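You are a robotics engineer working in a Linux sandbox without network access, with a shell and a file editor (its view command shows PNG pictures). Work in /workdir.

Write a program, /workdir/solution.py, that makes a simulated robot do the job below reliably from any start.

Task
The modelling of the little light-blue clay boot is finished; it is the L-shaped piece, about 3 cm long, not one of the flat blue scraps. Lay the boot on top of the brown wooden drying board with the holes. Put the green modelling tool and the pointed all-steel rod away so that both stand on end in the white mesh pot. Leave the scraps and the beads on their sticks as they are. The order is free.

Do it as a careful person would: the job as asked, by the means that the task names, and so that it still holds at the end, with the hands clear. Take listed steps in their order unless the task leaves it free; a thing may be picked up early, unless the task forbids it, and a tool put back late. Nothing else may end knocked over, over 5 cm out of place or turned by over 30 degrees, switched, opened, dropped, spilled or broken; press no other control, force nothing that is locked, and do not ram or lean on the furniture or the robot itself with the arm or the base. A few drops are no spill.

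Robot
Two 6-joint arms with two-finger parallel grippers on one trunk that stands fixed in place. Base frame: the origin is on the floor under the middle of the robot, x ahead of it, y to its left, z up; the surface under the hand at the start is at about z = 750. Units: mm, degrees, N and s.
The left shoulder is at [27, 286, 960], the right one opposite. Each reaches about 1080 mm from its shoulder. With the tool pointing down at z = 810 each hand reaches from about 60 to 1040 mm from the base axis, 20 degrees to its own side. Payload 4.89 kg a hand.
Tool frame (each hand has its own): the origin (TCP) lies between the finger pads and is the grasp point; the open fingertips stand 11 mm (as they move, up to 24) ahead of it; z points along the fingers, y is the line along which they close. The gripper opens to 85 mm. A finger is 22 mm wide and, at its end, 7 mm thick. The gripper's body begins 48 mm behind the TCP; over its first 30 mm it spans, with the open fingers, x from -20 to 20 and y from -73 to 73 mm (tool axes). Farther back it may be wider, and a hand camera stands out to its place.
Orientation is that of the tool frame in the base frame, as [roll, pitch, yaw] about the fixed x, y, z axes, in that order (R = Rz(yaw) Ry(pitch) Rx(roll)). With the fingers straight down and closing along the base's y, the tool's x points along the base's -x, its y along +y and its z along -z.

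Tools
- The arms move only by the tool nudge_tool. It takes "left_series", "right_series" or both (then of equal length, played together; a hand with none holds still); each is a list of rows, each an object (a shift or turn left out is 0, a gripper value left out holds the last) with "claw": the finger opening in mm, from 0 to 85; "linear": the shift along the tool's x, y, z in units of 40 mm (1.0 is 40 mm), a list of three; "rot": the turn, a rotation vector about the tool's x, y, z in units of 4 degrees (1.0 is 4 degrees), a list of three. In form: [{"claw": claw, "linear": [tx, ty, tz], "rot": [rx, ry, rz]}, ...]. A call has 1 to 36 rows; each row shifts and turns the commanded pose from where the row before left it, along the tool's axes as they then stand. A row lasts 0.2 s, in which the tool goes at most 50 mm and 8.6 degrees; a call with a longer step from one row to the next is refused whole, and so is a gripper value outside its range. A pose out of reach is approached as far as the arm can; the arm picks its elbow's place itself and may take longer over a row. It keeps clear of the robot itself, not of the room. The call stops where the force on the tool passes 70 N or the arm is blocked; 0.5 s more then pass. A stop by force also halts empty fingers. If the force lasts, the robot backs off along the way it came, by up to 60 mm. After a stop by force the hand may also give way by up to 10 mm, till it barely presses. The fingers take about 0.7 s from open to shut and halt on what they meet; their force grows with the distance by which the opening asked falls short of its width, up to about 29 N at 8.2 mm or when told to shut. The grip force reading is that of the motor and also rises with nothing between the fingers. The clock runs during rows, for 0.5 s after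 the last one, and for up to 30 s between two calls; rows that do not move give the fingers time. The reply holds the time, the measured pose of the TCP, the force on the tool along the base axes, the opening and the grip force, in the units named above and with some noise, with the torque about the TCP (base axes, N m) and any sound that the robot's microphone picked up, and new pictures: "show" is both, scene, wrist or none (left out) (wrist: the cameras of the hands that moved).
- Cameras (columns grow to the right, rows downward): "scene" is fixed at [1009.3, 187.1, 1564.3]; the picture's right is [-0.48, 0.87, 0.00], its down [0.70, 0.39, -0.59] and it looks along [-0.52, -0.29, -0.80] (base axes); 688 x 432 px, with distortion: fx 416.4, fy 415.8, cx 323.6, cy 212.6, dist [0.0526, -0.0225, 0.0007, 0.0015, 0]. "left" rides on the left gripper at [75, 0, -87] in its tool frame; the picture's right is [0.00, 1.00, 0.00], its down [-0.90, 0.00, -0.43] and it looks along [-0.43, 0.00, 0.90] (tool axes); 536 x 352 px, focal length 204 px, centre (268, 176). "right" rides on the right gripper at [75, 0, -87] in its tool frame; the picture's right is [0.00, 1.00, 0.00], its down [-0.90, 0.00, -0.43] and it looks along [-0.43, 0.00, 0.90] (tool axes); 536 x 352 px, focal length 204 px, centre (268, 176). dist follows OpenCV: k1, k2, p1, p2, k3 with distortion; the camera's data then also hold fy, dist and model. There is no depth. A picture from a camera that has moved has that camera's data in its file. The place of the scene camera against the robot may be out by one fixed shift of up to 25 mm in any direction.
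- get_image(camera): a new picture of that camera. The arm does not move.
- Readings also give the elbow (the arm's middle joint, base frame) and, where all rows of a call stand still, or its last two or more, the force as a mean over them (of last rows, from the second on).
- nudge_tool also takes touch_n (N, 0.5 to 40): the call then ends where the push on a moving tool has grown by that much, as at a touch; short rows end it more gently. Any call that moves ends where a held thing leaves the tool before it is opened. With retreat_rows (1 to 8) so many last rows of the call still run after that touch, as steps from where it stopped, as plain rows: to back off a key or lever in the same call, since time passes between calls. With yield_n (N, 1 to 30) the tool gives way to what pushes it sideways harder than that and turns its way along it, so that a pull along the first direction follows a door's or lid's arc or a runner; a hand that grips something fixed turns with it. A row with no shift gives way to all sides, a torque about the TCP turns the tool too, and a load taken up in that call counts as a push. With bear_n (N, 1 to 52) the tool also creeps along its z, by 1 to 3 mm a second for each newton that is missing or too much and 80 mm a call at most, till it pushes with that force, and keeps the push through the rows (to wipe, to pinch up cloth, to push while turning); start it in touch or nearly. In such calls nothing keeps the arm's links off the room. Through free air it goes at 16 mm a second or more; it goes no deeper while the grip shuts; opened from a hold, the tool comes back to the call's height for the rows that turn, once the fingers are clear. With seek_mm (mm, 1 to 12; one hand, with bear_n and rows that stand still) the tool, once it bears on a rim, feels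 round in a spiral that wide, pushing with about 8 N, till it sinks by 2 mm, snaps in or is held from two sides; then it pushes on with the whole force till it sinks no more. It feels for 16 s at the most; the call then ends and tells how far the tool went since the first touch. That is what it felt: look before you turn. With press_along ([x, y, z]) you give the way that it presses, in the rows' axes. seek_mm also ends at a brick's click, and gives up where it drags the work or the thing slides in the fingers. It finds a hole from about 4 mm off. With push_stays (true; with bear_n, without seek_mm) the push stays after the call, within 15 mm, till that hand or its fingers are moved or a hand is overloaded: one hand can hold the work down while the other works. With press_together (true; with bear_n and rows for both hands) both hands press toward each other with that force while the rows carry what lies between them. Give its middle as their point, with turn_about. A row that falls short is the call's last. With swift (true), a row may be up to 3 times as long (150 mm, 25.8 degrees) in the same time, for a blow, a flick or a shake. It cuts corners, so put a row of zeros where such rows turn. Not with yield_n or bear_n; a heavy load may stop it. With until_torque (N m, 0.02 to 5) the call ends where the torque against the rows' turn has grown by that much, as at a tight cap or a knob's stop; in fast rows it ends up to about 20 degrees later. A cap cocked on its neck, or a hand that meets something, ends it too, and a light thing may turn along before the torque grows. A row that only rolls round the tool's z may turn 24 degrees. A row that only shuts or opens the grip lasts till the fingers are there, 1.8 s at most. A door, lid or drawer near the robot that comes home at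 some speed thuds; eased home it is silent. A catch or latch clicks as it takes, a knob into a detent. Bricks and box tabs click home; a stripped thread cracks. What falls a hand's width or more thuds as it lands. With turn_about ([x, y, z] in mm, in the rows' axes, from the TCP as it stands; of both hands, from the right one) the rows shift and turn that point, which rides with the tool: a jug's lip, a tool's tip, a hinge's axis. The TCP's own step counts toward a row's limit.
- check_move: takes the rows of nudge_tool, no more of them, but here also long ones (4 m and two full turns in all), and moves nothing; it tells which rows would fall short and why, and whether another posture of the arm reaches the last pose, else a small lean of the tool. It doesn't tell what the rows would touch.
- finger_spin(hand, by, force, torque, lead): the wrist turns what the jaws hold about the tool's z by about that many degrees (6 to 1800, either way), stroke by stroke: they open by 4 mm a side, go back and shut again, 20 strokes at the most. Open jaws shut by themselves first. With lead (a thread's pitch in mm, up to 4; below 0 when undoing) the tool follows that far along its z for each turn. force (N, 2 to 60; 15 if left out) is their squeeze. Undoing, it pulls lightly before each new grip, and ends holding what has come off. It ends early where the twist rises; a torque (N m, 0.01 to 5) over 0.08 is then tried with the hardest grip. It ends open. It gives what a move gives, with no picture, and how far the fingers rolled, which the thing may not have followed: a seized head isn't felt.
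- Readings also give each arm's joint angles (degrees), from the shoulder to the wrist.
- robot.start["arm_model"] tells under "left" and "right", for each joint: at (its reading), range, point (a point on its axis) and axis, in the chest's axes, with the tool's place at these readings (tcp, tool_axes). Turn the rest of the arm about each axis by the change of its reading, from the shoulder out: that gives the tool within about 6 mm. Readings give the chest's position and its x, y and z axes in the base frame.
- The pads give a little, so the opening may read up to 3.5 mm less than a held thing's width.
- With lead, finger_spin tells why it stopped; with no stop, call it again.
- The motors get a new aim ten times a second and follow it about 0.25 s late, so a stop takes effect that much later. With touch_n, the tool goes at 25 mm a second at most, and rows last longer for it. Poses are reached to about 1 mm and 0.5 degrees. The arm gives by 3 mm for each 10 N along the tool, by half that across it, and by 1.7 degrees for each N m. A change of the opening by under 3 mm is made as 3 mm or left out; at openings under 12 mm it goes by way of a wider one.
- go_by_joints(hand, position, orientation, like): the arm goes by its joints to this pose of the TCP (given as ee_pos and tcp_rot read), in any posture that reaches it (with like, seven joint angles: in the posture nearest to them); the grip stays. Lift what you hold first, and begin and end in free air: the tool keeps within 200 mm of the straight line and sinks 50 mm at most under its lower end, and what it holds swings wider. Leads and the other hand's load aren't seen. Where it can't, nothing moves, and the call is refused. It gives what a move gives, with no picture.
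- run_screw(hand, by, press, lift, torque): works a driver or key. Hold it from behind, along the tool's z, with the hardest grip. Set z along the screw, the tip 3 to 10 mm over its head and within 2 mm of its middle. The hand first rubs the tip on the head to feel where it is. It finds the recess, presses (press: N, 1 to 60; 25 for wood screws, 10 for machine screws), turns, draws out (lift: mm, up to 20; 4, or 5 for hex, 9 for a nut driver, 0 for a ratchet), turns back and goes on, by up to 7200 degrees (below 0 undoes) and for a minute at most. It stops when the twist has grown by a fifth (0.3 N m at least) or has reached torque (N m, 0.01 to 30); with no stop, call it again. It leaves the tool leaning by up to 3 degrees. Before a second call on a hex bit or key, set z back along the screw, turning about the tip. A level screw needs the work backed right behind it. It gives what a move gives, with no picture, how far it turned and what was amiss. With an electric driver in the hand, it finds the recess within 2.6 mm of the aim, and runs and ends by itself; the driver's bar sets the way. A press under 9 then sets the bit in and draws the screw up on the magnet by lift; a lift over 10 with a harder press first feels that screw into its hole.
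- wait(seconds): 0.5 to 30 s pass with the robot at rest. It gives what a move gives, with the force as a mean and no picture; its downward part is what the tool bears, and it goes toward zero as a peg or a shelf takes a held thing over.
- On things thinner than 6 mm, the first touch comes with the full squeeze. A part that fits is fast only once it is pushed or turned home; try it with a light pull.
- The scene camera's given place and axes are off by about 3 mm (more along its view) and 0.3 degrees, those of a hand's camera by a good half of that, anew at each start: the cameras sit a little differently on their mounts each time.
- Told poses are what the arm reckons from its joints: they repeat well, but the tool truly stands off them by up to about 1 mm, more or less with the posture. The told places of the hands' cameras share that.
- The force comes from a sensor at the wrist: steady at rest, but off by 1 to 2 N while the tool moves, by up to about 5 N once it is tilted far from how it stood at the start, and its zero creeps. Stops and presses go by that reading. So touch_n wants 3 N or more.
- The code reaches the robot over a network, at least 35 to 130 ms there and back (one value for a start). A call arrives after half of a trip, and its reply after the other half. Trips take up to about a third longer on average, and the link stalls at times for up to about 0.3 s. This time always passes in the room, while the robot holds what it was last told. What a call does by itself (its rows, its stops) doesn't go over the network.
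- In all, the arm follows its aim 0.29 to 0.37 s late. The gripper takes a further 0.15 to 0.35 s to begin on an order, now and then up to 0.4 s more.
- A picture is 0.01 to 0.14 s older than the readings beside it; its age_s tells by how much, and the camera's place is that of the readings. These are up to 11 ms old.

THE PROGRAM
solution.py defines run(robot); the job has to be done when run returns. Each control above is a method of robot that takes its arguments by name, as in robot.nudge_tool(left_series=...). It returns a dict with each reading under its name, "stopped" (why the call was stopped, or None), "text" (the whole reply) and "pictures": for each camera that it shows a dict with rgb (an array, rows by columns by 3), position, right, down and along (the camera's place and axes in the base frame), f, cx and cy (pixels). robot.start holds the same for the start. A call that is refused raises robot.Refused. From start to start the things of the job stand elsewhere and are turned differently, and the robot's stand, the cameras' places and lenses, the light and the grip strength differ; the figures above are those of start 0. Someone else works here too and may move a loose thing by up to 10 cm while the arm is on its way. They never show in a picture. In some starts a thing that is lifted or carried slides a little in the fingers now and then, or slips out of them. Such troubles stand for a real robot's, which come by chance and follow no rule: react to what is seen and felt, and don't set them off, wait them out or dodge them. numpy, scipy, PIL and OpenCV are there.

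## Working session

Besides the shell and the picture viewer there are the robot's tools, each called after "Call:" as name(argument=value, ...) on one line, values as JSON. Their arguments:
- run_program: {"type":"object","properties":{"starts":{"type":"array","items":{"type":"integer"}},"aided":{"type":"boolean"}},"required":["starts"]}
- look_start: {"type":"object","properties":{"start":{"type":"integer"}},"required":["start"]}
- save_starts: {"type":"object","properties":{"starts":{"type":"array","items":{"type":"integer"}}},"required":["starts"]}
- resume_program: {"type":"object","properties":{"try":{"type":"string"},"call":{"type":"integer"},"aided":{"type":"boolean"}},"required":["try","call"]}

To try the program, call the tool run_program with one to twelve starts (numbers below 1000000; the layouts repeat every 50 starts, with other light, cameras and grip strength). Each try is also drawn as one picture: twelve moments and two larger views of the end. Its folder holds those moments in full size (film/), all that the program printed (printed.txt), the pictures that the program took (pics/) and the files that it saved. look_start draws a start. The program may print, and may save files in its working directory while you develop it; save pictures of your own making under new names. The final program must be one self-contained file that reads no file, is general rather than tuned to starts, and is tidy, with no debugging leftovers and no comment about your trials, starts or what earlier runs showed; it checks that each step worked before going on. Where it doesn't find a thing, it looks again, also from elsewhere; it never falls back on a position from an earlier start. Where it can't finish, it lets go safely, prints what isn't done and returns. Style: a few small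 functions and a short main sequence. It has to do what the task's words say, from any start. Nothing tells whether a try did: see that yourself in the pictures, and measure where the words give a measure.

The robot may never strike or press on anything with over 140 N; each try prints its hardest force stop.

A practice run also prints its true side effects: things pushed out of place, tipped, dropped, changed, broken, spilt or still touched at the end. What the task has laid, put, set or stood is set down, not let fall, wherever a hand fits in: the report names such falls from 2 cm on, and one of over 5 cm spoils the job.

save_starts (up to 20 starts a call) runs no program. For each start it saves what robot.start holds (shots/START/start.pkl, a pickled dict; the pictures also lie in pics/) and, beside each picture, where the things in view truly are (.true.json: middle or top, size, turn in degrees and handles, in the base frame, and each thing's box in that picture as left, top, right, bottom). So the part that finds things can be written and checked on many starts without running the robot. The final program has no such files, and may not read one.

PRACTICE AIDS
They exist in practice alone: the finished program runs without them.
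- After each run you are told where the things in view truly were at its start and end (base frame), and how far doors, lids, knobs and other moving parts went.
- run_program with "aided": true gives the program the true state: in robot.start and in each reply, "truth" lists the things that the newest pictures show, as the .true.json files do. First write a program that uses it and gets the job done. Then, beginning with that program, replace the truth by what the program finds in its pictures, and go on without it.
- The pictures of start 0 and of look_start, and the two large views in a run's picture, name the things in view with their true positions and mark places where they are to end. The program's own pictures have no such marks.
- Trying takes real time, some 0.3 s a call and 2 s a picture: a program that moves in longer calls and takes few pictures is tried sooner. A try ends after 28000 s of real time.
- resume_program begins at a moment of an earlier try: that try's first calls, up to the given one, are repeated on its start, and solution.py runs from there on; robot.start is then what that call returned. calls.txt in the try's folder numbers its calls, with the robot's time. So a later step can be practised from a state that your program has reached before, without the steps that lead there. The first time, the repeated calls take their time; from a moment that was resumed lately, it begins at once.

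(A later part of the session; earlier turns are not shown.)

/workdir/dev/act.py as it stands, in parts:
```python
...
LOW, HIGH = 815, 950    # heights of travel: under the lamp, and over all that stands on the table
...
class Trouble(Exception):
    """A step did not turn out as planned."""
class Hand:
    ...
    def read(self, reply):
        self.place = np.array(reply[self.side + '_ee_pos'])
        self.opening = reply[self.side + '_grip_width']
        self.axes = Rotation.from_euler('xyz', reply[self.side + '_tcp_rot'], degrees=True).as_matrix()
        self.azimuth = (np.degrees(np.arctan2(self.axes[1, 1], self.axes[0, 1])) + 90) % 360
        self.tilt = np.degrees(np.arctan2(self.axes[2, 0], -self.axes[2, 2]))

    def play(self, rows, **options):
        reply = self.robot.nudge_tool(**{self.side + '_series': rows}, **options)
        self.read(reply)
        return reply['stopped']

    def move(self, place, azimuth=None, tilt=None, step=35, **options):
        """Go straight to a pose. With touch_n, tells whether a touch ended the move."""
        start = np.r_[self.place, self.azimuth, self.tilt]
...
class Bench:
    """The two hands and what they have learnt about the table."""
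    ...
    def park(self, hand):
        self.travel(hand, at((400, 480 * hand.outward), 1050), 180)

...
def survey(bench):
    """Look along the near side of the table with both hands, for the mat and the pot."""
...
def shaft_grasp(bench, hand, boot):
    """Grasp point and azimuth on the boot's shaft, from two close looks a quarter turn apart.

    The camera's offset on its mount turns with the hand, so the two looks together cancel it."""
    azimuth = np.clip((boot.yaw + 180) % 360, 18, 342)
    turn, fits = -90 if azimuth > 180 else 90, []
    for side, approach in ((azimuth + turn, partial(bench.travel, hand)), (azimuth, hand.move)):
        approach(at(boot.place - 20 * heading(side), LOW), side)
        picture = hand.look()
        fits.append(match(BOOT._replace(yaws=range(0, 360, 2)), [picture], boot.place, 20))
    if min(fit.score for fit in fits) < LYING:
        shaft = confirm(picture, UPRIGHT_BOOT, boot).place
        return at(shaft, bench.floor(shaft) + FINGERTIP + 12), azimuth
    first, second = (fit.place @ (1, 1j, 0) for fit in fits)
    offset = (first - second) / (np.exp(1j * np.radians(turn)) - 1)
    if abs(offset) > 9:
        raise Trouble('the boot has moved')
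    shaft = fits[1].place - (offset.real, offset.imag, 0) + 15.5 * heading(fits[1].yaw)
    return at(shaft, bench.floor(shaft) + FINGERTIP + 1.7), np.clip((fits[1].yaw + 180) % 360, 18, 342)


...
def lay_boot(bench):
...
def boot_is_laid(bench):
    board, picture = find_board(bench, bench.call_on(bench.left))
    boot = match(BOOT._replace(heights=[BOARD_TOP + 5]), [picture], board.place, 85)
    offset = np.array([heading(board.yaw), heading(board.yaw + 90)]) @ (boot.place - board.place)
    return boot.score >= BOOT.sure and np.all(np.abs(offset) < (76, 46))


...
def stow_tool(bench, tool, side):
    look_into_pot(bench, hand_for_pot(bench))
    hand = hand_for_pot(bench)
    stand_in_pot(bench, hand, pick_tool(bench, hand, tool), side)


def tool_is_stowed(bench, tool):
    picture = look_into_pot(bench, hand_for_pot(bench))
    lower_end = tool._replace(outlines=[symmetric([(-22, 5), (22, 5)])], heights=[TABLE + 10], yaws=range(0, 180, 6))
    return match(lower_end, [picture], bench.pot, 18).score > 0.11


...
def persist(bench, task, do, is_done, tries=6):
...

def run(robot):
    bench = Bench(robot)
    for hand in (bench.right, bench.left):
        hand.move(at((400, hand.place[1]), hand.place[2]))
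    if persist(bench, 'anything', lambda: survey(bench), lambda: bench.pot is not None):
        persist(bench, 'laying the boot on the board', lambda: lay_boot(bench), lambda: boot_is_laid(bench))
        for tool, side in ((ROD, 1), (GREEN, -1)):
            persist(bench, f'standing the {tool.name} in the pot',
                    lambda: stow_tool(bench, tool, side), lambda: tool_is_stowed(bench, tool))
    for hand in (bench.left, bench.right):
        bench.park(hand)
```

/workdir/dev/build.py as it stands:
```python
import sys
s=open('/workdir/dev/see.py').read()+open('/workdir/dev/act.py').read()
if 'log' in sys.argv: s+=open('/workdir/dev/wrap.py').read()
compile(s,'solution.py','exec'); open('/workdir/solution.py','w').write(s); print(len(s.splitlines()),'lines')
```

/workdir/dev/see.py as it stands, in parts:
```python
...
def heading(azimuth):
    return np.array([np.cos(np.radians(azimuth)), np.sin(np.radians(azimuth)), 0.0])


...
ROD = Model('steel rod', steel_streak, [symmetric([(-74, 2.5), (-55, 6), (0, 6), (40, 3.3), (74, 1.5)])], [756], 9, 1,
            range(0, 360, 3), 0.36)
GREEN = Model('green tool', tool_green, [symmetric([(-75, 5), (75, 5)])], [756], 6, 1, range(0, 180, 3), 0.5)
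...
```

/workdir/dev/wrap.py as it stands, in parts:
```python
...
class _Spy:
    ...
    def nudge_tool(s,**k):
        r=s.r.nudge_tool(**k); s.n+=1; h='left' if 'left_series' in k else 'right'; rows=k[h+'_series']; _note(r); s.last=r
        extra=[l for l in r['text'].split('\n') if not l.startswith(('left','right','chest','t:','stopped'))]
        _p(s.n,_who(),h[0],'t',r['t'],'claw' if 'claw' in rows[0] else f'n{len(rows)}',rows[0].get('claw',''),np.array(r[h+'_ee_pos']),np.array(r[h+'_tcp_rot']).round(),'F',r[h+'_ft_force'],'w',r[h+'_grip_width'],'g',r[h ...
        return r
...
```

```bash
cd /workdir && python - <<'E'
s=open('dev/act.py').read()
s=s.replace("15.5 * heading(fits[1].yaw)","14.7 * heading(fits[1].yaw)")
s=s.replace("bench.pot, 18).score > 0.11","bench.pot, 18).score > 0.16")
s=s.replace("""        reply = self.robot.nudge_tool(**{self.side + '_series': rows}, **options)
        self.read(reply)
""","""        try:
            reply = self.robot.nudge_tool(**{self.side + '_series': rows}, **options)
        except self.robot.Refused as refusal:
            raise Trouble(f'a move was refused: {refusal}') from refusal
        self.read(reply)
""")
old=s[s.index("def run(robot):"):]
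new='''def run(robot):
    bench = Bench(robot)
    if persist(bench, 'finding the mat and the pot, and so the whole job',
               lambda: survey(bench), lambda: bench.pot is not None):
        persist(bench, 'laying the boot on the board', lambda: lay_boot(bench), lambda: boot_is_laid(bench))
        for tool, side in ((ROD, 1), (GREEN, -1)):
            persist(bench, f'standing the {tool.name} in the pot',
                    lambda: stow_tool(bench, tool, side), lambda: tool_is_stowed(bench, tool))
    for hand in (bench.left, bench.right):
        persist(bench, f'moving the {hand.side} hand clear', lambda: bench.park(hand), lambda: hand.place[2] > HIGH, 2)
'''
s=s.replace(old,new)
open('dev/act.py','w').write(s)
E
python dev/build.py log
```

```text
664 lines
```

Call:
run_program(starts=[1,2,3,4,6,7,9,10,11,13], aided=true)

```text
start 1: the program ran to its end; ended at 194 s after 116 calls; force stops 0; side effects: none; picture: runs/017_start1/film.png
truly, at the start (base frame, mm): creased clay boot middle [653.0, -78.0, 758.0]; wooden drying board middle [768.0, 56.0, 765.0], turned -108.0 degrees; green modelling tool middle [583.0, -128.0, 756.0], turned 37.0 degrees; steel detail rod middle [644.0, -170.0, 756.0], turned 36.0 degrees; large display base middle [600.0, -510.0, 802.0], turned -90.0 degrees; pink clay bead middle [770.0, 42.0, 837.0], turned -108.0 degrees; turntable plate middle [600.0, -510.0, 791.0], turned to -0.0 degrees (shut 0.0, open 360.0); beige clay bead middle [786.0, 88.0, 837.0], turned -108.0 degrees; tablet next key middle [657.0, -368.0, 852.0], slid to -0.0 (shut 0.0, open 1.0); pink bead stick middle [771.0, 42.0, 796.0], turned -108.0 degrees; modelling turntable middle [600.0, -510.0, 766.0],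 turned -90.0 degrees; beige bead stick middle [787.0, 89.0, 796.0], turned -108.0 degrees; tablet back key middle [645.0, -356.0, 827.0], slid to -0.0 (shut 0.0, open 1.0); pointed clay offcut middle [585.0, -29.0, 755.0]; oval clay offcut middle [698.0, -36.0, 755.0]; lid middle [850.0, -570.0, 960.0], turned -90.0 degrees
truly, at the end (base frame, mm): creased clay boot middle [720.0, 4.0, 783.0]; wooden drying board middle [768.0, 56.0, 765.0], turned -108.0 degrees; green modelling tool middle [369.0, -542.0, 817.0], turned -59.0 degrees; pot top [368.0, -548.0, 754.0], turned 74.0 degrees; steel detail rod middle [359.0, -545.0, 815.0], turned 13.0 degrees; brush pot middle [368.0, -548.0, 799.0], turned 74.0 degrees; offcut tub lid middle [560.0, 555.0, 792.0], turned -82.0 degrees; large display base middle [600.0, -510.0, 802.0], turned -90.0 degrees; turntable plate middle [600.0, -510.0, 791.0], turned to -0.0 degrees (shut 0.0, open 360.0); bead bowl middle [540.0, -390.0, 767.0], turned -90.0 degrees; offcut tub middle [560.0, 555.0, 772.0], turned -82.0 degrees; striped work cloth middle [365.0, 632.0, 752.0], its own corners [[250.0, 728.0, 751.0], [264.0, 525.0, 751.0], [473.0, 542.0, 751.0], [456.0, 744.0, 753.0]], 94% lying open; clear rolling paddle middle [565.0, 445.0, 767.0], turned -94.0 degrees; modelling turntable middle [600.0, -510.0, 766.0], turned -90.0 degrees; pink paint pan middle [550.0, -635.0, 756.0], turned -90.0 degrees; clear clay roller middle [595.0, 363.0, 762.0], turned -89.0 degrees
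truly, parts that move: turntable plate turns from 0 (shut) to 360 (open) degrees: -0 at the start, -0 to -0 on the way, -0 at the end; tablet next key slides from 0 (shut) to 1 (open) mm: -0 at the start, -0 to -0 on the way, -0 at the end; tablet back key slides from 0 (shut) to 1 (open) mm: -0 at the start, -0 to -0 on the way, -0 at the end; lamp head turns from 0 (shut) to 30 (open) degrees: 15 at the start, 15 to 15 on the way, 15 at the end; tablet holder turns from 0 (shut) to -45 (open) degrees: 0.1 at the start, 0.1 to 0.1 on the way, 0.1 at the end; tablet power key slides from 0 (shut) to 1 (open) mm: -0 at the start, -0 to -0 on the way, -0 at the end; tablet case stand turns from 0 (shut) to -40 (open) degrees: 0 at the start, 0 to 0 on the way, 0 at the end

start 2: the program ran to its end; ended at 188 s after 119 calls; force stops 0; side effects: none; picture: runs/017_start2/film.png
truly, at the start (base frame, mm): creased clay boot middle [603.0, -28.0, 758.0]; wooden drying board middle [718.0, 106.0, 765.0], turned -108.0 degrees; green modelling tool middle [533.0, -78.0, 756.0], turned 37.0 degrees; pot top [288.0, -81.0, 754.0], turned -22.0 degrees; steel detail rod middle [594.0, -120.0, 756.0], turned 36.0 degrees; tablet next key middle [607.0, -318.0, 852.0], slid to -0.0 (shut 0.0, open 1.0); lamp head middle [702.0, -140.0, 1115.0], turned to 15.0 degrees (shut 0.0, open 30.0); tablet back key middle [595.0, -306.0, 827.0], slid to -0.0 (shut 0.0, open 1.0); blue clay ball middle [515.0, 285.0, 769.0]; white tablet middle [658.0, -244.0, 818.0], turned -136.0 degrees; tablet holder middle [661.0, -247.0, 817.0], turned to 0.1 degrees (shut 0.0, open -45.0); black clay ball middle [588.0, 275.0, 765.0]; lid middle [800.0, -520.0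, 960.0], turned -90.0 degrees; tablet case stand middle [674.0, -261.0, 794.0], turned to 0.0 degrees (shut 0.0, open -40.0); white work tile middle [545.0, 310.0, 753.0], turned -88.0 degrees; pink clay ball middle [580.0, 345.0, 768.0]
truly, at the end (base frame, mm): creased clay boot middle [675.0, 55.0, 783.0]; wooden drying board middle [718.0, 106.0, 765.0], turned -108.0 degrees; green modelling tool middle [273.0, -87.0, 814.0], turned -24.0 degrees; pot top [287.0, -80.0, 754.0], turned -22.0 degrees; steel detail rod middle [280.0, -73.0, 815.0], turned -11.0 degrees; large display base middle [550.0, -460.0, 802.0], turned -90.0 degrees; turntable plate middle [550.0, -460.0, 791.0], turned to -0.0 degrees (shut 0.0, open 360.0); clear rolling paddle middle [515.0, 495.0, 767.0], turned -94.0 degrees; pink paint pan middle [500.0, -585.0, 756.0], turned -90.0 degrees; tablet next key middle [607.0, -318.0, 852.0], slid to -0.0 (shut 0.0, open 1.0); modelling turntable middle [550.0, -460.0, 766.0], turned -90.0 degrees; bead bowl middle [490.0, -340.0, 767.0], turned -90.0 degrees; clear clay roller middle [545.0, 413.0, 762.0], turned -89.0 degrees; tablet back key middle [595.0, -306.0, 827.0], slid to -0.0 (shut 0.0, open 1.0); blue paint pan middle [500.0, -650.0, 756.0], turned -90.0 degrees; pink clay ball middle [580.0, 345.0, 768.0]
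truly, parts that move: tablet next key slides from 0 (shut) to 1 (open) mm: -0 at the start, -0 to -0 on the way, -0 at the end; lamp head turns from 0 (shut) to 30 (open) degrees: 15 at the start, 15 to 15 on the way, 15 at the end; tablet back key slides from 0 (shut) to 1 (open) mm: -0 at the start, -0 to -0 on the way, -0 at the end; tablet holder turns from 0 (shut) to -45 (open) degrees: 0.1 at the start, 0.1 to 0.1 on the way, 0.1 at the end; tablet case stand turns from 0 (shut) to -40 (open) degrees: 0 at the start, 0 to 0 on the way, 0 at the end; lamp arm turns from 0 (shut) to 60 (open) degrees: -0 at the start, -0 to -0 on the way, -0 at the end; turntable plate turns from 0 (shut) to 360 (open) degrees: -0 at the start, -0 to -0 on the way, -0 at the end; tablet power key slides from 0 (shut) to 1 (open) mm: -0 at the start, -0 to -0 on the way, -0 at the end

start 3: the program ran to its end; ended at 180 s after 119 calls; force stops 0; side effects: none; picture: runs/017_start3/film.png
truly, at the start (base frame, mm): creased clay boot middle [603.0, -78.0, 758.0]; wooden drying board middle [718.0, 56.0, 765.0], turned -108.0 degrees; green modelling tool middle [533.0, -128.0, 756.0], turned 37.0 degrees; steel detail rod middle [594.0, -170.0, 756.0], turned 36.0 degrees; lamp head middle [702.0, -190.0, 1115.0], turned to 15.0 degrees (shut 0.0, open 30.0); blue clay ball middle [515.0, 235.0, 769.0]; black clay ball middle [588.0, 225.0, 765.0]; tablet next key middle [607.0, -368.0, 852.0], slid to -0.0 (shut 0.0, open 1.0); white work tile middle [545.0, 260.0, 753.0], turned -88.0 degrees; pink clay ball middle [580.0, 295.0, 768.0]; tablet back key middle [595.0, -356.0, 827.0], slid to -0.0 (shut 0.0, open 1.0); blue clay tub lid middle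 [695.0, 235.0, 792.0], turned -98.0 degrees; white tablet middle [658.0, -294.0, 818.0], turned -136.0 degrees; beige clay bead middle [736.0, 88.0, 837.0], turned -108.0 degrees; tablet holder middle [661.0, -297.0, 817.0], turned to 0.1 degrees (shut 0.0, open -45.0); pink clay bead middle [720.0, 42.0, 837.0], turned -108.0 degrees
truly, at the end (base frame, mm): creased clay boot middle [666.0, 2.0, 783.0]; wooden drying board middle [718.0, 56.0, 765.0], turned -108.0 degrees; green modelling tool middle [288.0, -90.0, 816.0], turned -19.0 degrees; pot top [299.0, -87.0, 754.0], turned 114.0 degrees; steel detail rod middle [293.0, -82.0, 814.0], turned -14.0 degrees; large display base middle [550.0, -510.0, 802.0], turned -90.0 degrees; turntable plate middle [550.0, -510.0, 791.0], turned to -0.0 degrees (shut 0.0, open 360.0); bead bowl middle [490.0, -390.0, 767.0], turned -90.0 degrees; clear rolling paddle middle [515.0, 445.0, 767.0], turned -94.0 degrees; modelling turntable middle [550.0, -510.0, 766.0], turned -90.0 degrees; clear clay roller middle [545.0, 363.0, 762.0], turned -89.0 degrees; striped work cloth middle [315.0, 632.0, 752.0], its own corners [[200.0, 728.0, 751.0], [214.0, 525.0, 751.0], [423.0, 542.0, 751.0], [406.0, 744.0, 753.0]], 94% lying open; pink paint pan middle [500.0, -635.0, 756.0], turned -90.0 degrees; blue paint pan middle [500.0, -700.0, 756.0], turned -90.0 degrees; pink clay ball middle [580.0, 295.0, 768.0]; blue clay ball middle [515.0, 235.0, 769.0]
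truly, parts that move: lamp head turns from 0 (shut) to 30 (open) degrees: 15 at the start, 15 to 15 on the way, 15 at the end; tablet next key slides from 0 (shut) to 1 (open) mm: -0 at the start, -0 to -0 on the way, -0 at the end; tablet back key slides from 0 (shut) to 1 (open) mm: -0 at the start, -0 to -0 on the way, -0 at the end; tablet holder turns from 0 (shut) to -45 (open) degrees: 0.1 at the start, 0.1 to 0.1 on the way, 0.1 at the end; tablet power key slides from 0 (shut) to 1 (open) mm: -0 at the start, -0 to -0 on the way, -0 at the end; tablet case stand turns from 0 (shut) to -40 (open) degrees: 0 at the start, 0 to 0 on the way, 0 at the end; lamp arm turns from 0 (shut) to 60 (open) degrees: -0 at the start, -0 to -0 on the way, -0 at the end; turntable plate turns from 0 (shut) to 360 (open) degrees: -0 at the start, -0 to -0 on the way, -0 at the end

start 4: the program ran to its end; ended at 169 s after 107 calls; force stops 0; side effects: none; picture: runs/017_start4/film.png
truly, at the start (base frame, mm): creased clay boot middle [653.0, -28.0, 758.0]; wooden drying board middle [768.0, 106.0, 765.0], turned -108.0 degrees; green modelling tool middle [583.0, -78.0, 756.0], turned 37.0 degrees; pot top [303.0, -483.0, 754.0], turned -49.0 degrees; steel detail rod middle [644.0, -120.0, 756.0], turned 36.0 degrees; tablet next key middle [657.0, -318.0, 852.0], slid to -0.0 (shut 0.0, open 1.0); pink clay bead middle [770.0, 92.0, 837.0], turned -108.0 degrees; large display base middle [600.0, -460.0, 802.0], turned -90.0 degrees; tablet back key middle [645.0, -306.0, 827.0], slid to -0.0 (shut 0.0, open 1.0); lid middle [850.0, -520.0, 960.0], turned -90.0 degrees; turntable plate middle [600.0, -460.0, 791.0], turned to -0.0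 degrees (shut 0.0, open 360.0); beige clay bead middle [786.0, 138.0, 837.0], turned -108.0 degrees; rinse glass middle [765.0, -425.0, 792.0], turned -90.0 degrees; beige bead stick middle [787.0, 139.0, 796.0], turned -108.0 degrees; pointed clay offcut middle [585.0, 21.0, 755.0]; oval clay offcut middle [698.0, 14.0, 755.0]
truly, at the end (base frame, mm): creased clay boot middle [721.0, 55.0, 783.0]; wooden drying board middle [768.0, 106.0, 765.0], turned -108.0 degrees; green modelling tool middle [287.0, -493.0, 815.0], turned -12.0 degrees; pot top [302.0, -483.0, 754.0], turned -49.0 degrees; steel detail rod middle [295.0, -476.0, 815.0], turned -4.0 degrees; brush pot middle [302.0, -483.0, 799.0], turned -49.0 degrees; large display base middle [600.0, -460.0, 802.0], turned -90.0 degrees; offcut tub lid middle [560.0, 605.0, 792.0], turned -82.0 degrees; turntable plate middle [600.0, -460.0, 791.0], turned to -0.0 degrees (shut 0.0, open 360.0); clear rolling paddle middle [565.0, 495.0, 767.0], turned -94.0 degrees; pink paint pan middle [550.0, -585.0, 756.0], turned -90.0 degrees; bead bowl middle [540.0, -340.0, 767.0], turned -90.0 degrees; offcut tub middle [560.0, 605.0, 772.0], turned -82.0 degrees; clear clay roller middle [595.0, 413.0, 762.0], turned -89.0 degrees; striped work cloth middle [364.0, 682.0, 752.0], its own corners [[250.0, 778.0, 751.0], [264.0, 575.0, 751.0], [473.0, 592.0, 751.0], [456.0, 794.0, 753.0]], 94% lying open; blue paint pan middle [550.0, -650.0, 756.0], turned -90.0 degrees
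truly, parts that move: tablet next key slides from 0 (shut) to 1 (open) mm: -0 at the start, -0 to -0 on the way, -0 at the end; tablet back key slides from 0 (shut) to 1 (open) mm: -0 at the start, -0 to -0 on the way, -0 at the end; turntable plate turns from 0 (shut) to 360 (open) degrees: -0 at the start, -0 to -0 on the way, -0 at the end; tablet power key slides from 0 (shut) to 1 (open) mm: -0 at the start, -0 to -0 on the way, -0 at the end; tablet holder turns from 0 (shut) to -45 (open) degrees: 0.1 at the start, 0.1 to 0.1 on the way, 0.1 at the end; lamp head turns from 0 (shut) to 30 (open) degrees: 15 at the start, 15 to 15 on the way, 15 at the end

start 6: the program ran to its end; ended at 204 s after 133 calls; force stops 0; side effects: none; picture: runs/017_start6/film.png
truly, at the start (base frame, mm): creased clay boot middle [603.0, 22.0, 758.0]; wooden drying board middle [718.0, 156.0, 765.0], turned -108.0 degrees; green modelling tool middle [533.0, -28.0, 756.0], turned 37.0 degrees; pot top [254.0, 37.0, 754.0], turned -53.0 degrees; steel detail rod middle [594.0, -70.0, 756.0], turned 36.0 degrees; tablet next key middle [607.0, -268.0, 852.0], slid to -0.0 (shut 0.0, open 1.0); tablet back key middle [595.0, -256.0, 827.0], slid to -0.0 (shut 0.0, open 1.0); blue clay tub lid middle [695.0, 335.0, 792.0], turned -98.0 degrees; white clay tub lid middle [700.0, 440.0, 792.0], turned -90.0 degrees; white tablet middle [658.0, -194.0, 818.0], turned -136.0 degrees; tablet holder middle [661.0, -197.0, 817.0], turned to 0.1 degrees (shut 0.0, open -45.0); lamp head middle [702.0, -90.0, 1115.0], turned to 15.0 degrees (shut 0.0, open 30.0); black clay tub lid middle [795.0, 385.0, 792.0], turned -90.0 degrees; tablet power key middle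 [577.0, -237.0, 787.0], slid to -0.0 (shut 0.0, open 1.0); white clay tub middle [700.0, 440.0, 772.0], turned -90.0 degrees; pink clay ball middle [580.0, 395.0, 768.0]
truly, at the end (base frame, mm): creased clay boot middle [668.0, 100.0, 783.0]; wooden drying board middle [718.0, 156.0, 765.0], turned -108.0 degrees; green modelling tool middle [245.0, 19.0, 817.0], turned 25.0 degrees; pot top [250.0, 37.0, 754.0], turned -55.0 degrees; steel detail rod middle [241.0, 35.0, 814.0], turned 42.0 degrees; large display base middle [550.0, -410.0, 802.0], turned -90.0 degrees; turntable plate middle [550.0, -410.0, 791.0], turned to -0.0 degrees (shut 0.0, open 360.0); pink paint pan middle [500.0, -535.0, 756.0], turned -90.0 degrees; clear rolling paddle middle [515.0, 545.0, 767.0], turned -94.0 degrees; clear clay roller middle [545.0, 463.0, 762.0], turned -89.0 degrees; blue paint pan middle [500.0, -600.0, 756.0], turned -90.0 degrees; blue clay ball middle [515.0, 335.0, 769.0]; pink clay ball middle [580.0, 395.0, 768.0]; offcut tub middle [510.0, 655.0, 772.0], turned -82.0 degrees; white work tile middle [545.0, 360.0, 753.0], turned -88.0 degrees; bead bowl middle [490.0, -290.0, 767.0], turned -90.0 degrees
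truly, parts that move: tablet next key slides from 0 (shut) to 1 (open) mm: -0 at the start, -0 to -0 on the way, -0 at the end; tablet back key slides from 0 (shut) to 1 (open) mm: -0 at the start, -0 to -0 on the way, -0 at the end; tablet holder turns from 0 (shut) to -45 (open) degrees: 0.1 at the start, 0.1 to 0.1 on the way, 0.1 at the end; lamp head turns from 0 (shut) to 30 (open) degrees: 15 at the start, 15 to 15 on the way, 15 at the end; tablet power key slides from 0 (shut) to 1 (open) mm: -0 at the start, -0 to -0 on the way, -0 at the end; tablet case stand turns from 0 (shut) to -40 (open) degrees: 0 at the start, 0 to 0 on the way, 0 at the end; turntable plate turns from 0 (shut) to 360 (open) degrees: -0 at the start, -0 to -0 on the way, -0 at the end
trouble: the boot is not in the fingers

start 7: the program ran to its end; ended at 187 s after 119 calls; force stops 0; side effects: none; picture: runs/017_start7/film.png
truly, at the start (base frame, mm): creased clay boot middle [603.0, -28.0, 758.0]; wooden drying board middle [718.0, 106.0, 765.0], turned -108.0 degrees; green modelling tool middle [533.0, -78.0, 756.0], turned 37.0 degrees; pot top [310.0, -161.0, 754.0], turned -59.0 degrees; steel detail rod middle [594.0, -120.0, 756.0], turned 36.0 degrees; tablet next key middle [607.0, -318.0, 852.0], slid to -0.0 (shut 0.0, open 1.0); tablet back key middle [595.0, -306.0, 827.0], slid to -0.0 (shut 0.0, open 1.0); white tablet middle [658.0, -244.0, 818.0], turned -136.0 degrees; tablet holder middle [661.0, -247.0, 817.0], turned to 0.1 degrees (shut 0.0, open -45.0); tablet power key middle [577.0, -287.0, 787.0], slid to -0.0 (shut 0.0, open 1.0); lamp head middle [702.0, -140.0, 1115.0], turned to 15.0 degrees (shut 0.0, open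 30.0); beige clay bead middle [736.0, 138.0, 837.0], turned -108.0 degrees; tablet case stand middle [674.0, -261.0, 794.0], turned to 0.0 degrees (shut 0.0, open -40.0); pink clay bead middle [720.0, 92.0, 837.0], turned -108.0 degrees; large display base middle [550.0, -460.0, 802.0], turned -90.0 degrees; turntable plate middle [550.0, -460.0, 791.0], turned to -0.0 degrees (shut 0.0, open 360.0)
truly, at the end (base frame, mm): creased clay boot middle [675.0, 53.0, 783.0]; wooden drying board middle [718.0, 106.0, 765.0], turned -108.0 degrees; green modelling tool middle [291.0, -175.0, 818.0], turned -31.0 degrees; pot top [308.0, -159.0, 754.0], turned -59.0 degrees; steel detail rod middle [301.0, -156.0, 814.0], turned -2.0 degrees; large display base middle [550.0, -460.0, 802.0], turned -90.0 degrees; turntable plate middle [550.0, -460.0, 791.0], turned to -0.0 degrees (shut 0.0, open 360.0); pink paint pan middle [500.0, -585.0, 756.0], turned -90.0 degrees; modelling turntable middle [550.0, -460.0, 766.0], turned -90.0 degrees; tablet next key middle [607.0, -318.0, 852.0], slid to -0.0 (shut 0.0, open 1.0); bead bowl middle [490.0, -340.0, 767.0], turned -90.0 degrees; clear clay roller middle [545.0, 413.0, 762.0], turned -89.0 degrees; tablet back key middle [595.0, -306.0, 827.0], slid to -0.0 (shut 0.0, open 1.0); blue paint pan middle [500.0, -650.0, 756.0], turned -90.0 degrees; blue clay ball middle [515.0, 285.0, 769.0]; pink clay ball middle [580.0, 345.0, 768.0]
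truly, parts that move: tablet next key slides from 0 (shut) to 1 (open) mm: -0 at the start, -0 to -0 on the way, -0 at the end; tablet back key slides from 0 (shut) to 1 (open) mm: -0 at the start, -0 to -0 on the way, -0 at the end; tablet holder turns from 0 (shut) to -45 (open) degrees: 0.1 at the start, 0.1 to 0.1 on the way, 0.1 at the end; tablet power key slides from 0 (shut) to 1 (open) mm: -0 at the start, -0 to -0 on the way, -0 at the end; lamp head turns from 0 (shut) to 30 (open) degrees: 15 at the start, 15 to 15 on the way, 15 at the end; tablet case stand turns from 0 (shut) to -40 (open) degrees: 0 at the start, 0 to 0 on the way, 0 at the end; turntable plate turns from 0 (shut) to 360 (open) degrees: -0 at the start, -0 to -0 on the way, -0 at the end

start 9: the program ran to its end; ended at 210 s after 135 calls; force stops 0; side effects: none; picture: runs/017_start9/film.png
truly, at the start (base frame, mm): creased clay boot middle [653.0, 22.0, 758.0]; wooden drying board middle [768.0, 156.0, 765.0], turned -108.0 degrees; green modelling tool middle [583.0, -28.0, 756.0], turned 37.0 degrees; pot top [301.0, -219.0, 754.0], turned 107.0 degrees; steel detail rod middle [644.0, -70.0, 756.0], turned 36.0 degrees; tablet next key middle [657.0, -268.0, 852.0], slid to -0.0 (shut 0.0, open 1.0); lamp head middle [752.0, -90.0, 1115.0], turned to 15.0 degrees (shut 0.0, open 30.0); tablet back key middle [645.0, -256.0, 827.0], slid to -0.0 (shut 0.0, open 1.0); lid middle [850.0, -470.0, 960.0], turned -90.0 degrees; white tablet middle [708.0, -194.0, 818.0], turned -136.0 degrees; tablet holder middle [711.0, -197.0, 817.0], turned to 0.1 degrees (shut 0.0, open -45.0); large display base middle [600.0, -410.0, 802.0], turned -90.0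 degrees; tablet power key middle [627.0, -237.0, 787.0], slid to -0.0 (shut 0.0, open 1.0); tablet case stand middle [724.0, -211.0, 794.0], turned to 0.0 degrees (shut 0.0, open -40.0); turntable plate middle [600.0, -410.0, 791.0], turned to -0.0 degrees (shut 0.0, open 360.0); blue clay ball middle [565.0, 335.0, 769.0]
truly, at the end (base frame, mm): creased clay boot middle [724.0, 103.0, 783.0]; wooden drying board middle [768.0, 156.0, 765.0], turned -108.0 degrees; green modelling tool middle [288.0, -225.0, 816.0], turned -29.0 degrees; pot top [299.0, -219.0, 754.0], turned 107.0 degrees; steel detail rod middle [291.0, -214.0, 814.0], turned -6.0 degrees; large display base middle [600.0, -410.0, 802.0], turned -90.0 degrees; pink paint pan middle [550.0, -535.0, 756.0], turned -90.0 degrees; turntable plate middle [600.0, -410.0, 791.0], turned to -0.0 degrees (shut 0.0, open 360.0); clear rolling paddle middle [565.0, 545.0, 767.0], turned -94.0 degrees; clear clay roller middle [595.0, 463.0, 762.0], turned -89.0 degrees; blue paint pan middle [550.0, -600.0, 756.0], turned -90.0 degrees; blue clay ball middle [565.0, 335.0, 769.0]; modelling turntable middle [600.0, -410.0, 766.0], turned -90.0 degrees; bead bowl middle [540.0, -290.0, 767.0], turned -90.0 degrees; pink clay ball middle [630.0, 395.0, 768.0]; white work tile middle [595.0, 360.0, 753.0], turned -88.0 degrees
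truly, parts that move: tablet next key slides from 0 (shut) to 1 (open) mm: -0 at the start, -0 to -0 on the way, -0 at the end; lamp head turns from 0 (shut) to 30 (open) degrees: 15 at the start, 15 to 15 on the way, 15 at the end; tablet back key slides from 0 (shut) to 1 (open) mm: -0 at the start, -0 to -0 on the way, -0 at the end; tablet holder turns from 0 (shut) to -45 (open) degrees: 0.1 at the start, 0.1 to 0.1 on the way, 0.1 at the end; tablet power key slides from 0 (shut) to 1 (open) mm: -0 at the start, -0 to -0 on the way, -0 at the end; tablet case stand turns from 0 (shut) to -40 (open) degrees: 0 at the start, 0 to 0 on the way, 0 at the end; turntable plate turns from 0 (shut) to 360 (open) degrees: -0 at the start, -0 to -0 on the way, -0 at the end

start 10: the program ran to its end; ended at 230 s after 141 calls; force stops 0; side effects: none; picture: runs/017_start10/film.png
truly, at the start (base frame, mm): creased clay boot middle [653.0, -28.0, 758.0]; wooden drying board middle [768.0, 106.0, 765.0], turned -108.0 degrees; green modelling tool middle [583.0, -78.0, 756.0], turned 37.0 degrees; pot top [291.0, -306.0, 754.0], turned -73.0 degrees; steel detail rod middle [644.0, -120.0, 756.0], turned 36.0 degrees; tablet next key middle [657.0, -318.0, 852.0], slid to -0.0 (shut 0.0, open 1.0); tablet back key middle [645.0, -306.0, 827.0], slid to -0.0 (shut 0.0, open 1.0); lid middle [850.0, -520.0, 960.0], turned -90.0 degrees; white tablet middle [708.0, -244.0, 818.0], turned -136.0 degrees; tablet holder middle [711.0, -247.0, 817.0], turned to 0.1 degrees (shut 0.0, open -45.0); lamp head middle [752.0, -140.0, 1115.0], turned to 15.0 degrees (shut 0.0, open 30.0); tablet case stand middle [724.0, -261.0, 794.0], turned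 to 0.0 degrees (shut 0.0, open -40.0); bead jar lid middle [880.0, -415.0, 834.0], turned -90.0 degrees; tablet power key middle [627.0, -287.0, 787.0], slid to -0.0 (shut 0.0, open 1.0); rinse glass middle [765.0, -425.0, 792.0], turned -90.0 degrees; large display base middle [600.0, -460.0, 802.0], turned -90.0 degrees
truly, at the end (base frame, mm): creased clay boot middle [713.0, 52.0, 783.0]; wooden drying board middle [768.0, 106.0, 765.0], turned -108.0 degrees; green modelling tool middle [278.0, -304.0, 813.0], turned -37.0 degrees; pot top [290.0, -306.0, 754.0], turned -72.0 degrees; steel detail rod middle [287.0, -295.0, 815.0], turned -26.0 degrees; large display base middle [600.0, -460.0, 802.0], turned -90.0 degrees; turntable plate middle [600.0, -460.0, 791.0], turned to -0.0 degrees (shut 0.0, open 360.0); brush pot middle [290.0, -306.0, 799.0], turned -72.0 degrees; pink paint pan middle [550.0, -585.0, 756.0], turned -90.0 degrees; bead bowl middle [540.0, -340.0, 767.0], turned -90.0 degrees; clear clay roller middle [595.0, 413.0, 762.0], turned -89.0 degrees; modelling turntable middle [600.0, -460.0, 766.0], turned -90.0 degrees; blue paint pan middle [550.0, -650.0, 756.0], turned -90.0 degrees; blue clay ball middle [565.0, 285.0, 769.0]; pink clay ball middle [630.0, 345.0, 768.0]; white work tile middle [595.0, 310.0, 753.0], turned -88.0 degrees
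truly, parts that move: tablet next key slides from 0 (shut) to 1 (open) mm: -0 at the start, -0 to -0 on the way, -0 at the end; tablet back key slides from 0 (shut) to 1 (open) mm: -0 at the start, -0 to -0 on the way, -0 at the end; tablet holder turns from 0 (shut) to -45 (open) degrees: 0.1 at the start, 0.1 to 0.1 on the way, 0.1 at the end; lamp head turns from 0 (shut) to 30 (open) degrees: 15 at the start, 15 to 15 on the way, 15 at the end; tablet case stand turns from 0 (shut) to -40 (open) degrees: 0 at the start, 0 to 0 on the way, 0 at the end; tablet power key slides from 0 (shut) to 1 (open) mm: -0 at the start, -0 to -0 on the way, -0 at the end; turntable plate turns from 0 (shut) to 360 (open) degrees: -0 at the start, -0 to -0 on the way, -0 at the end
trouble: it slipped out of the fingers
trouble: it slipped out of the fingers

start 11: the program ran to its end; ended at 396 s after 222 calls; force stops 0; side effects: none; picture: runs/017_start11/film.png
truly, at the start (base frame, mm): creased clay boot middle [653.0, -28.0, 758.0]; wooden drying board middle [768.0, 106.0, 765.0], turned -108.0 degrees; green modelling tool middle [583.0, -78.0, 756.0], turned 37.0 degrees; pot top [367.0, -312.0, 754.0], turned -15.0 degrees; steel detail rod middle [644.0, -120.0, 756.0], turned 36.0 degrees; pink clay bead middle [770.0, 92.0, 837.0], turned -108.0 degrees; beige clay bead middle [786.0, 138.0, 837.0], turned -108.0 degrees; tablet next key middle [657.0, -318.0, 852.0], slid to -0.0 (shut 0.0, open 1.0); tablet back key middle [645.0, -306.0, 827.0], slid to -0.0 (shut 0.0, open 1.0); bead bowl middle [540.0, -340.0, 767.0], turned -90.0 degrees; pink bead stick middle [771.0, 92.0, 796.0], turned -108.0 degrees; beige bead stick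 middle [787.0, 139.0, 796.0], turned -108.0 degrees; brush pot middle [367.0, -312.0, 799.0], turned -15.0 degrees; blue clay tub lid middle [745.0, 285.0, 792.0], turned -98.0 degrees; large display base middle [600.0, -460.0, 802.0], turned -90.0 degrees; black clay ball middle [638.0, 275.0, 765.0]
truly, at the end (base frame, mm): creased clay boot middle [653.0, -28.0, 759.0]; wooden drying board middle [768.0, 106.0, 765.0], turned -108.0 degrees; green modelling tool middle [349.0, -320.0, 817.0], turned -28.0 degrees; steel detail rod middle [358.0, -305.0, 815.0], turned -8.0 degrees; brush pot middle [366.0, -311.0, 799.0], turned -15.0 degrees; large display base middle [600.0, -460.0, 802.0], turned -90.0 degrees; offcut tub lid middle [560.0, 605.0, 792.0], turned -82.0 degrees; turntable plate middle [600.0, -460.0, 791.0], turned to -0.0 degrees (shut 0.0, open 360.0); clear rolling paddle middle [565.0, 495.0, 767.0], turned -94.0 degrees; pink paint pan middle [550.0, -585.0, 756.0], turned -90.0 degrees; bead bowl middle [540.0, -340.0, 767.0], turned -90.0 degrees; offcut tub middle [560.0, 605.0, 772.0], turned -82.0 degrees; clear clay roller middle [595.0, 413.0, 762.0], turned -89.0 degrees; striped work cloth middle [364.0, 682.0, 752.0], its own corners [[250.0, 778.0, 751.0], [264.0, 575.0, 751.0], [473.0, 592.0, 751.0], [456.0, 794.0, 753.0]], 94% lying open; blue paint pan middle [550.0, -650.0, 756.0], turned -90.0 degrees; blue clay ball middle [565.0, 285.0, 769.0]
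truly, parts that move: tablet next key slides from 0 (shut) to 1 (open) mm: -0 at the start, -0 to -0 on the way, -0 at the end; tablet back key slides from 0 (shut) to 1 (open) mm: -0 at the start, -0 to -0 on the way, -0 at the end; turntable plate turns from 0 (shut) to 360 (open) degrees: -0 at the start, -0 to -0 on the way, -0 at the end; tablet holder turns from 0 (shut) to -45 (open) degrees: 0.1 at the start, 0.1 to 0.1 on the way, 0.1 at the end; tablet case stand turns from 0 (shut) to -40 (open) degrees: 0 at the start, 0 to 0 on the way, 0 at the end; lamp head turns from 0 (shut) to 30 (open) degrees: 15 at the start, 15 to 15 on the way, 15 at the end; tablet power key slides from 0 (shut) to 1 (open) mm: -0 at the start, -0 to -0 on the way, -0 at the end
trouble: the boot is not in the fingers
trouble: the boot is no longer where it was seen
trouble: the boot is no longer where it was seen
trouble: the boot is no longer where it was seen
trouble: the boot is no longer where it was seen
trouble: the boot is no longer where it was seen
Not done: laying the boot on the board (the boot is no longer where it was seen).

start 13: the program ran to its end; ended at 199 s after 123 calls; force stops 0; side effects: none; picture: runs/017_start13/film.png
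truly, at the start (base frame, mm): creased clay boot middle [653.0, 22.0, 758.0]; wooden drying board middle [768.0, 156.0, 765.0], turned -108.0 degrees; green modelling tool middle [583.0, -28.0, 756.0], turned 37.0 degrees; steel detail rod middle [644.0, -70.0, 756.0], turned 36.0 degrees; tablet next key middle [657.0, -268.0, 852.0], slid to -0.0 (shut 0.0, open 1.0); lamp head middle [752.0, -90.0, 1115.0], turned to 15.0 degrees (shut 0.0, open 30.0); pink clay bead middle [770.0, 142.0, 837.0], turned -108.0 degrees; beige clay bead middle [786.0, 188.0, 837.0], turned -108.0 degrees; tablet back key middle [645.0, -256.0, 827.0], slid to -0.0 (shut 0.0, open 1.0); white tablet middle [708.0, -194.0, 818.0], turned -136.0 degrees; tablet holder middle [711.0, -197.0, 817.0], turned to 0.1 degrees (shut 0.0, open -45.0); lid middle [850.0, -470.0, 960.0], turned -90.0 degrees; pink bead stick middle [771.0, 142.0, 796.0], turned -108.0 degrees; tablet case stand middle [724.0, -211.0, 794.0], turned to 0.0 degrees (shut 0.0, open -40.0); blue clay tub lid middle [745.0, 335.0, 792.0], turned -98.0 degrees; black clay ball middle [638.0, 325.0, 765.0]
truly, at the end (base frame, mm): creased clay boot middle [722.0, 104.0, 783.0]; wooden drying board middle [768.0, 156.0, 765.0], turned -108.0 degrees; green modelling tool middle [331.0, -65.0, 819.0], turned -36.0 degrees; pot top [338.0, -59.0, 754.0], turned -62.0 degrees; steel detail rod middle [331.0, -54.0, 815.0], turned 0.0 degrees; large display base middle [600.0, -410.0, 802.0], turned -90.0 degrees; pink paint pan middle [550.0, -535.0, 756.0], turned -90.0 degrees; turntable plate middle [600.0, -410.0, 791.0], turned to -0.0 degrees (shut 0.0, open 360.0); clear rolling paddle middle [565.0, 545.0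, 767.0], turned -94.0 degrees; clear clay roller middle [595.0, 463.0, 762.0], turned -89.0 degrees; blue paint pan middle [550.0, -600.0, 756.0], turned -90.0 degrees; blue clay ball middle [565.0, 335.0, 769.0]; modelling turntable middle [600.0, -410.0, 766.0], turned -90.0 degrees; bead bowl middle [540.0, -290.0, 767.0], turned -90.0 degrees; pink clay ball middle [630.0, 395.0, 768.0]; white work tile middle [595.0, 360.0, 753.0], turned -88.0 degrees
truly, parts that move: tablet next key slides from 0 (shut) to 1 (open) mm: -0 at the start, -0 to -0 on the way, -0 at the end; lamp head turns from 0 (shut) to 30 (open) degrees: 15 at the start, 15 to 15 on the way, 15 at the end; tablet back key slides from 0 (shut) to 1 (open) mm: -0 at the start, -0 to -0 on the way, -0 at the end; tablet holder turns from 0 (shut) to -45 (open) degrees: 0.1 at the start, 0.1 to 0.1 on the way, 0.1 at the end; tablet case stand turns from 0 (shut) to -40 (open) degrees: 0 at the start, 0 to 0 on the way, 0 at the end; turntable plate turns from 0 (shut) to 360 (open) degrees: -0 at the start, -0 to -0 on the way, -0 at the end; lamp arm turns from 0 (shut) to 60 (open) degrees: -0 at the start, -0 to -0 on the way, -0 at the end; tablet power key slides from 0 (shut) to 1 (open) mm: -0 at the start, -0 to -0 on the way, -0 at the end
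```

```bash
cd /workdir; python dev/summ.py 017 | grep -v '^   end' | cut -c1-700
```

```text
== 017_start1
  pinch | 8.1 8.1 7.6 7.6 9.2 8.4 | 8.1 8.1 7.6 7.6 9.2 8.4
  grasp along 15.5 lat 5.6 z 778.0
   sv:mat .61, sv:pot .54, fb:board .85, s:boot .79, sg:boot .79, sg:boot .84, c:board .35, fb:board .77, laid:boot .83, lp:pot .42, s:rod .49, c:rod .48, lp:pot .44, lp:pot .44, in:rod .19, lp:pot .42, s:tool .61, c:tool .59, lp:pot .44, lp:pot .44, in:tool .56
== 017_start10
  pinch | 8.0 8.0 8.0 8.3 | 8.0 8.0 8.0 8.3
  grasp along 15.3 lat 5.4 z 778.6
   sv:mat .57, sv:pot .51, fb:board .81, s:boot .78, sg:boot .77, sg:boot .83, c:board .32, fb:board .74, laid:boot .78, lp:pot .50, s:rod .46, c:rod .50, lp:pot .49, lp:pot .43, in:rod .62, lp:pot .43, s:tool .60, c:tool .59, 
   **('it slipped out of the fingers',)
  , lp:pot .44, in:tool .00, lp:pot .45, s:tool .58, c:tool .57, 
   **('it slipped out of the fingers',)
  , lp:pot .44, in:tool .00, lp:pot .43, s:tool .55, c:tool .57, lp:pot .44, lp:pot .40, in:tool .45
== 017_start11
  pinch | 7.9 7.9 7.9 7.7 9.7 8.8 | 7.9 7.9 7.9 7.7 9.7 8.4 | | | | | | | | | |
  grasp along 16.7 lat 6.3 z 778.6
   sv:mat .63, sv:pot .55, fb:board .82, s:boot .77, sg:boot .82, sg:boot .84, 
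   **('the boot is not in the fingers',)
  , fb:board .82, laid:boot .52!, fb:board .82, s:boot .52, s:boot .62, sg:boot .62, sg:boot .57, c:boot .42, 
   **('the boot is no longer where it was seen',)
  , fb:board .81, laid:boot .50!, fb:board .81, s:boot .55, s:boot .62, sg:boot .64, sg:boot .58, c:boot .42, 
   **('the boot is no longer where it was seen',)
  , fb:board .81, laid:boot .52!, fb:board .81, s:boot .54, s:boot .61, sg:boot .63, sg:boot .58, c:boot .43, 
   **('the boot is no longer where it was seen',)
  , fb:board .83, laid:boot .50!, fb:board .83, s:boot .55, s:boot .61, sg:boot .63, sg:boot .58, c:boot .43, 
   **('the boot is no longer where it was seen',)
  , fb:board .81, laid:boot .51!, fb:board .82, s:boot .54, s:boot .61, sg:boot .63, sg:boot .59, c:boot .44, 
   **('the boot is no longer where it was seen',)
  , fb:board .82, laid:boot .48!, lp:pot .55, s:rod .50, c:rod .48, lp:pot .58, lp:pot .49, in:rod .57, lp:pot .48, s:tool .61, c:tool .60, lp:pot .51, lp:pot .48, in:tool .66
== 017_start13
  pinch | 8.0 8.0 8.0 8.0 7.6 7.6 9.2 8.8 | 8.0 8.0 8.0 8.0 7.6 7.6 9.7 8.8
  grasp along 15.1 lat 5.7 z 778.3
   sv:mat .62, sv:pot .45, sv:pot .53, fb:board .87, s:boot .79, sg:boot .79, sg:boot .85, c:board .35, fb:board .78, laid:boot .81, lp:pot .50, s:rod .46, c:rod .51, lp:pot .52, lp:pot .46, in:rod .51, lp:pot .45, s:tool .60, c:tool .59, lp:pot .45, lp:pot .44, in:tool .57
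== 017_start2
  pinch | 8.1 8.1 8.1 8.1 8.1 8.1 8.4 | 8.1 8.1 8.1 8.1 8.1 8.1 8.4
  grasp along 14.4 lat 5.5 z 778.3
   sv:mat .60, sv:pot .45, sv:pot .50, fb:board .86, s:boot .74, sg:boot .80, sg:boot .85, c:board .37, fb:board .77, laid:boot .78, lp:pot .44, s:rod .44, c:rod .50, lp:pot .45, lp:pot .42, in:rod .49, lp:pot .42, s:tool .61, c:tool .59, lp:pot .39, lp:pot .38, in:tool .46
== 017_start3
  pinch | 8.0 8.0 8.0 8.0 8.0 8.0 8.4 | 8.0 8.0 8.0 8.0 8.0 8.0 8.4
  grasp along 15.4 lat 4.6 z 778.2
   sv:mat .62, sv:pot .53, sv:pot .56, fb:board .84, s:boot .80, sg:boot .79, sg:boot .84, c:board .33, fb:board .77, laid:boot .79, lp:pot .51, s:rod .47, c:rod .50, lp:pot .53, lp:pot .46, in:rod .51, lp:pot .45, s:tool .61, c:tool .59, lp:pot .45, lp:pot .39, in:tool .58
== 017_start4
  pinch | 7.9 7.9 7.9 8.3 | 7.9 7.9 7.9 8.3
  grasp along 15.2 lat 4.9 z 778.5
   sv:mat .62, sv:pot .26, sv:pot .59, fb:board .81, s:boot .75, sg:boot .80, sg:boot .83, c:board .34, fb:board .73, laid:boot .80, lp:pot .53, s:rod .49, c:rod .49, lp:pot .53, lp:pot .48, in:rod .17, lp:pot .48, s:tool .61, c:tool .59, lp:pot .47, lp:pot .45, in:tool .67
== 017_start6
  pinch | 8.1 8.1 8.1 8.4 | 8.1 8.1 8.1 8.1 | | 8.1
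  grasp along 1.3 lat 3.6 z 789.0
   sv:mat .59, sv:pot .26, sv:pot .51, fb:board .80, s:boot .67, sg:boot .74, sg:boot .82, c:boot .60, 
   **('the boot is not in the fingers',)
  , fb:board .79, laid:boot .55!, fb:board .80, s:boot .73, sg:boot .75, sg:boot .79, c:board .33, fb:board .72, laid:boot .76, lp:pot .43, s:rod .43, c:rod .51, lp:pot .42, lp:pot .37, in:rod .28, lp:pot .37, s:tool .60, c:tool .58, lp:pot .36, lp:pot .36, in:tool .56
== 017_start7
  pinch | 7.9 7.9 7.9 7.6 7.6 9.2 8.9 | 7.9 7.9 7.9 7.6 7.6 9.2 8.9
  grasp along 15.4 lat 3.2 z 779.2
   sv:mat .60, sv:pot .46, sv:pot .46, sv:pot .33, sv:pot .33, fb:board .84, s:boot .74, sg:boot .81, sg:boot .86, c:board .37, fb:board .74, laid:boot .79, lp:pot .57, s:rod .43, c:rod .44, lp:pot .55, lp:pot .50, in:rod .60, lp:pot .50, s:tool .60, c:tool .59, lp:pot .49, lp:pot .49, in:tool .51
== 017_start9
  pinch | 8.0 8.0 8.0 8.0 8.0 8.0 7.6 7.6 9.2 8.0 8.4 | 8.0 8.0 8.0 8.0 8.0 8.0 7.6 7.6 9.2 8.0 8.4
  grasp along 15.7 lat 4.4 z 779.1
   sv:mat .62, sv:pot .49, fb:board .84, s:boot .73, sg:boot .77, sg:boot .83, c:board .36, fb:board .75, laid:boot .81, lp:pot .52, s:rod .45, c:rod .50, lp:pot .52, lp:pot .47, in:rod .58, lp:pot .46, s:tool .60, c:tool .59, lp:pot .49, lp:pot .48, in:tool .55
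```

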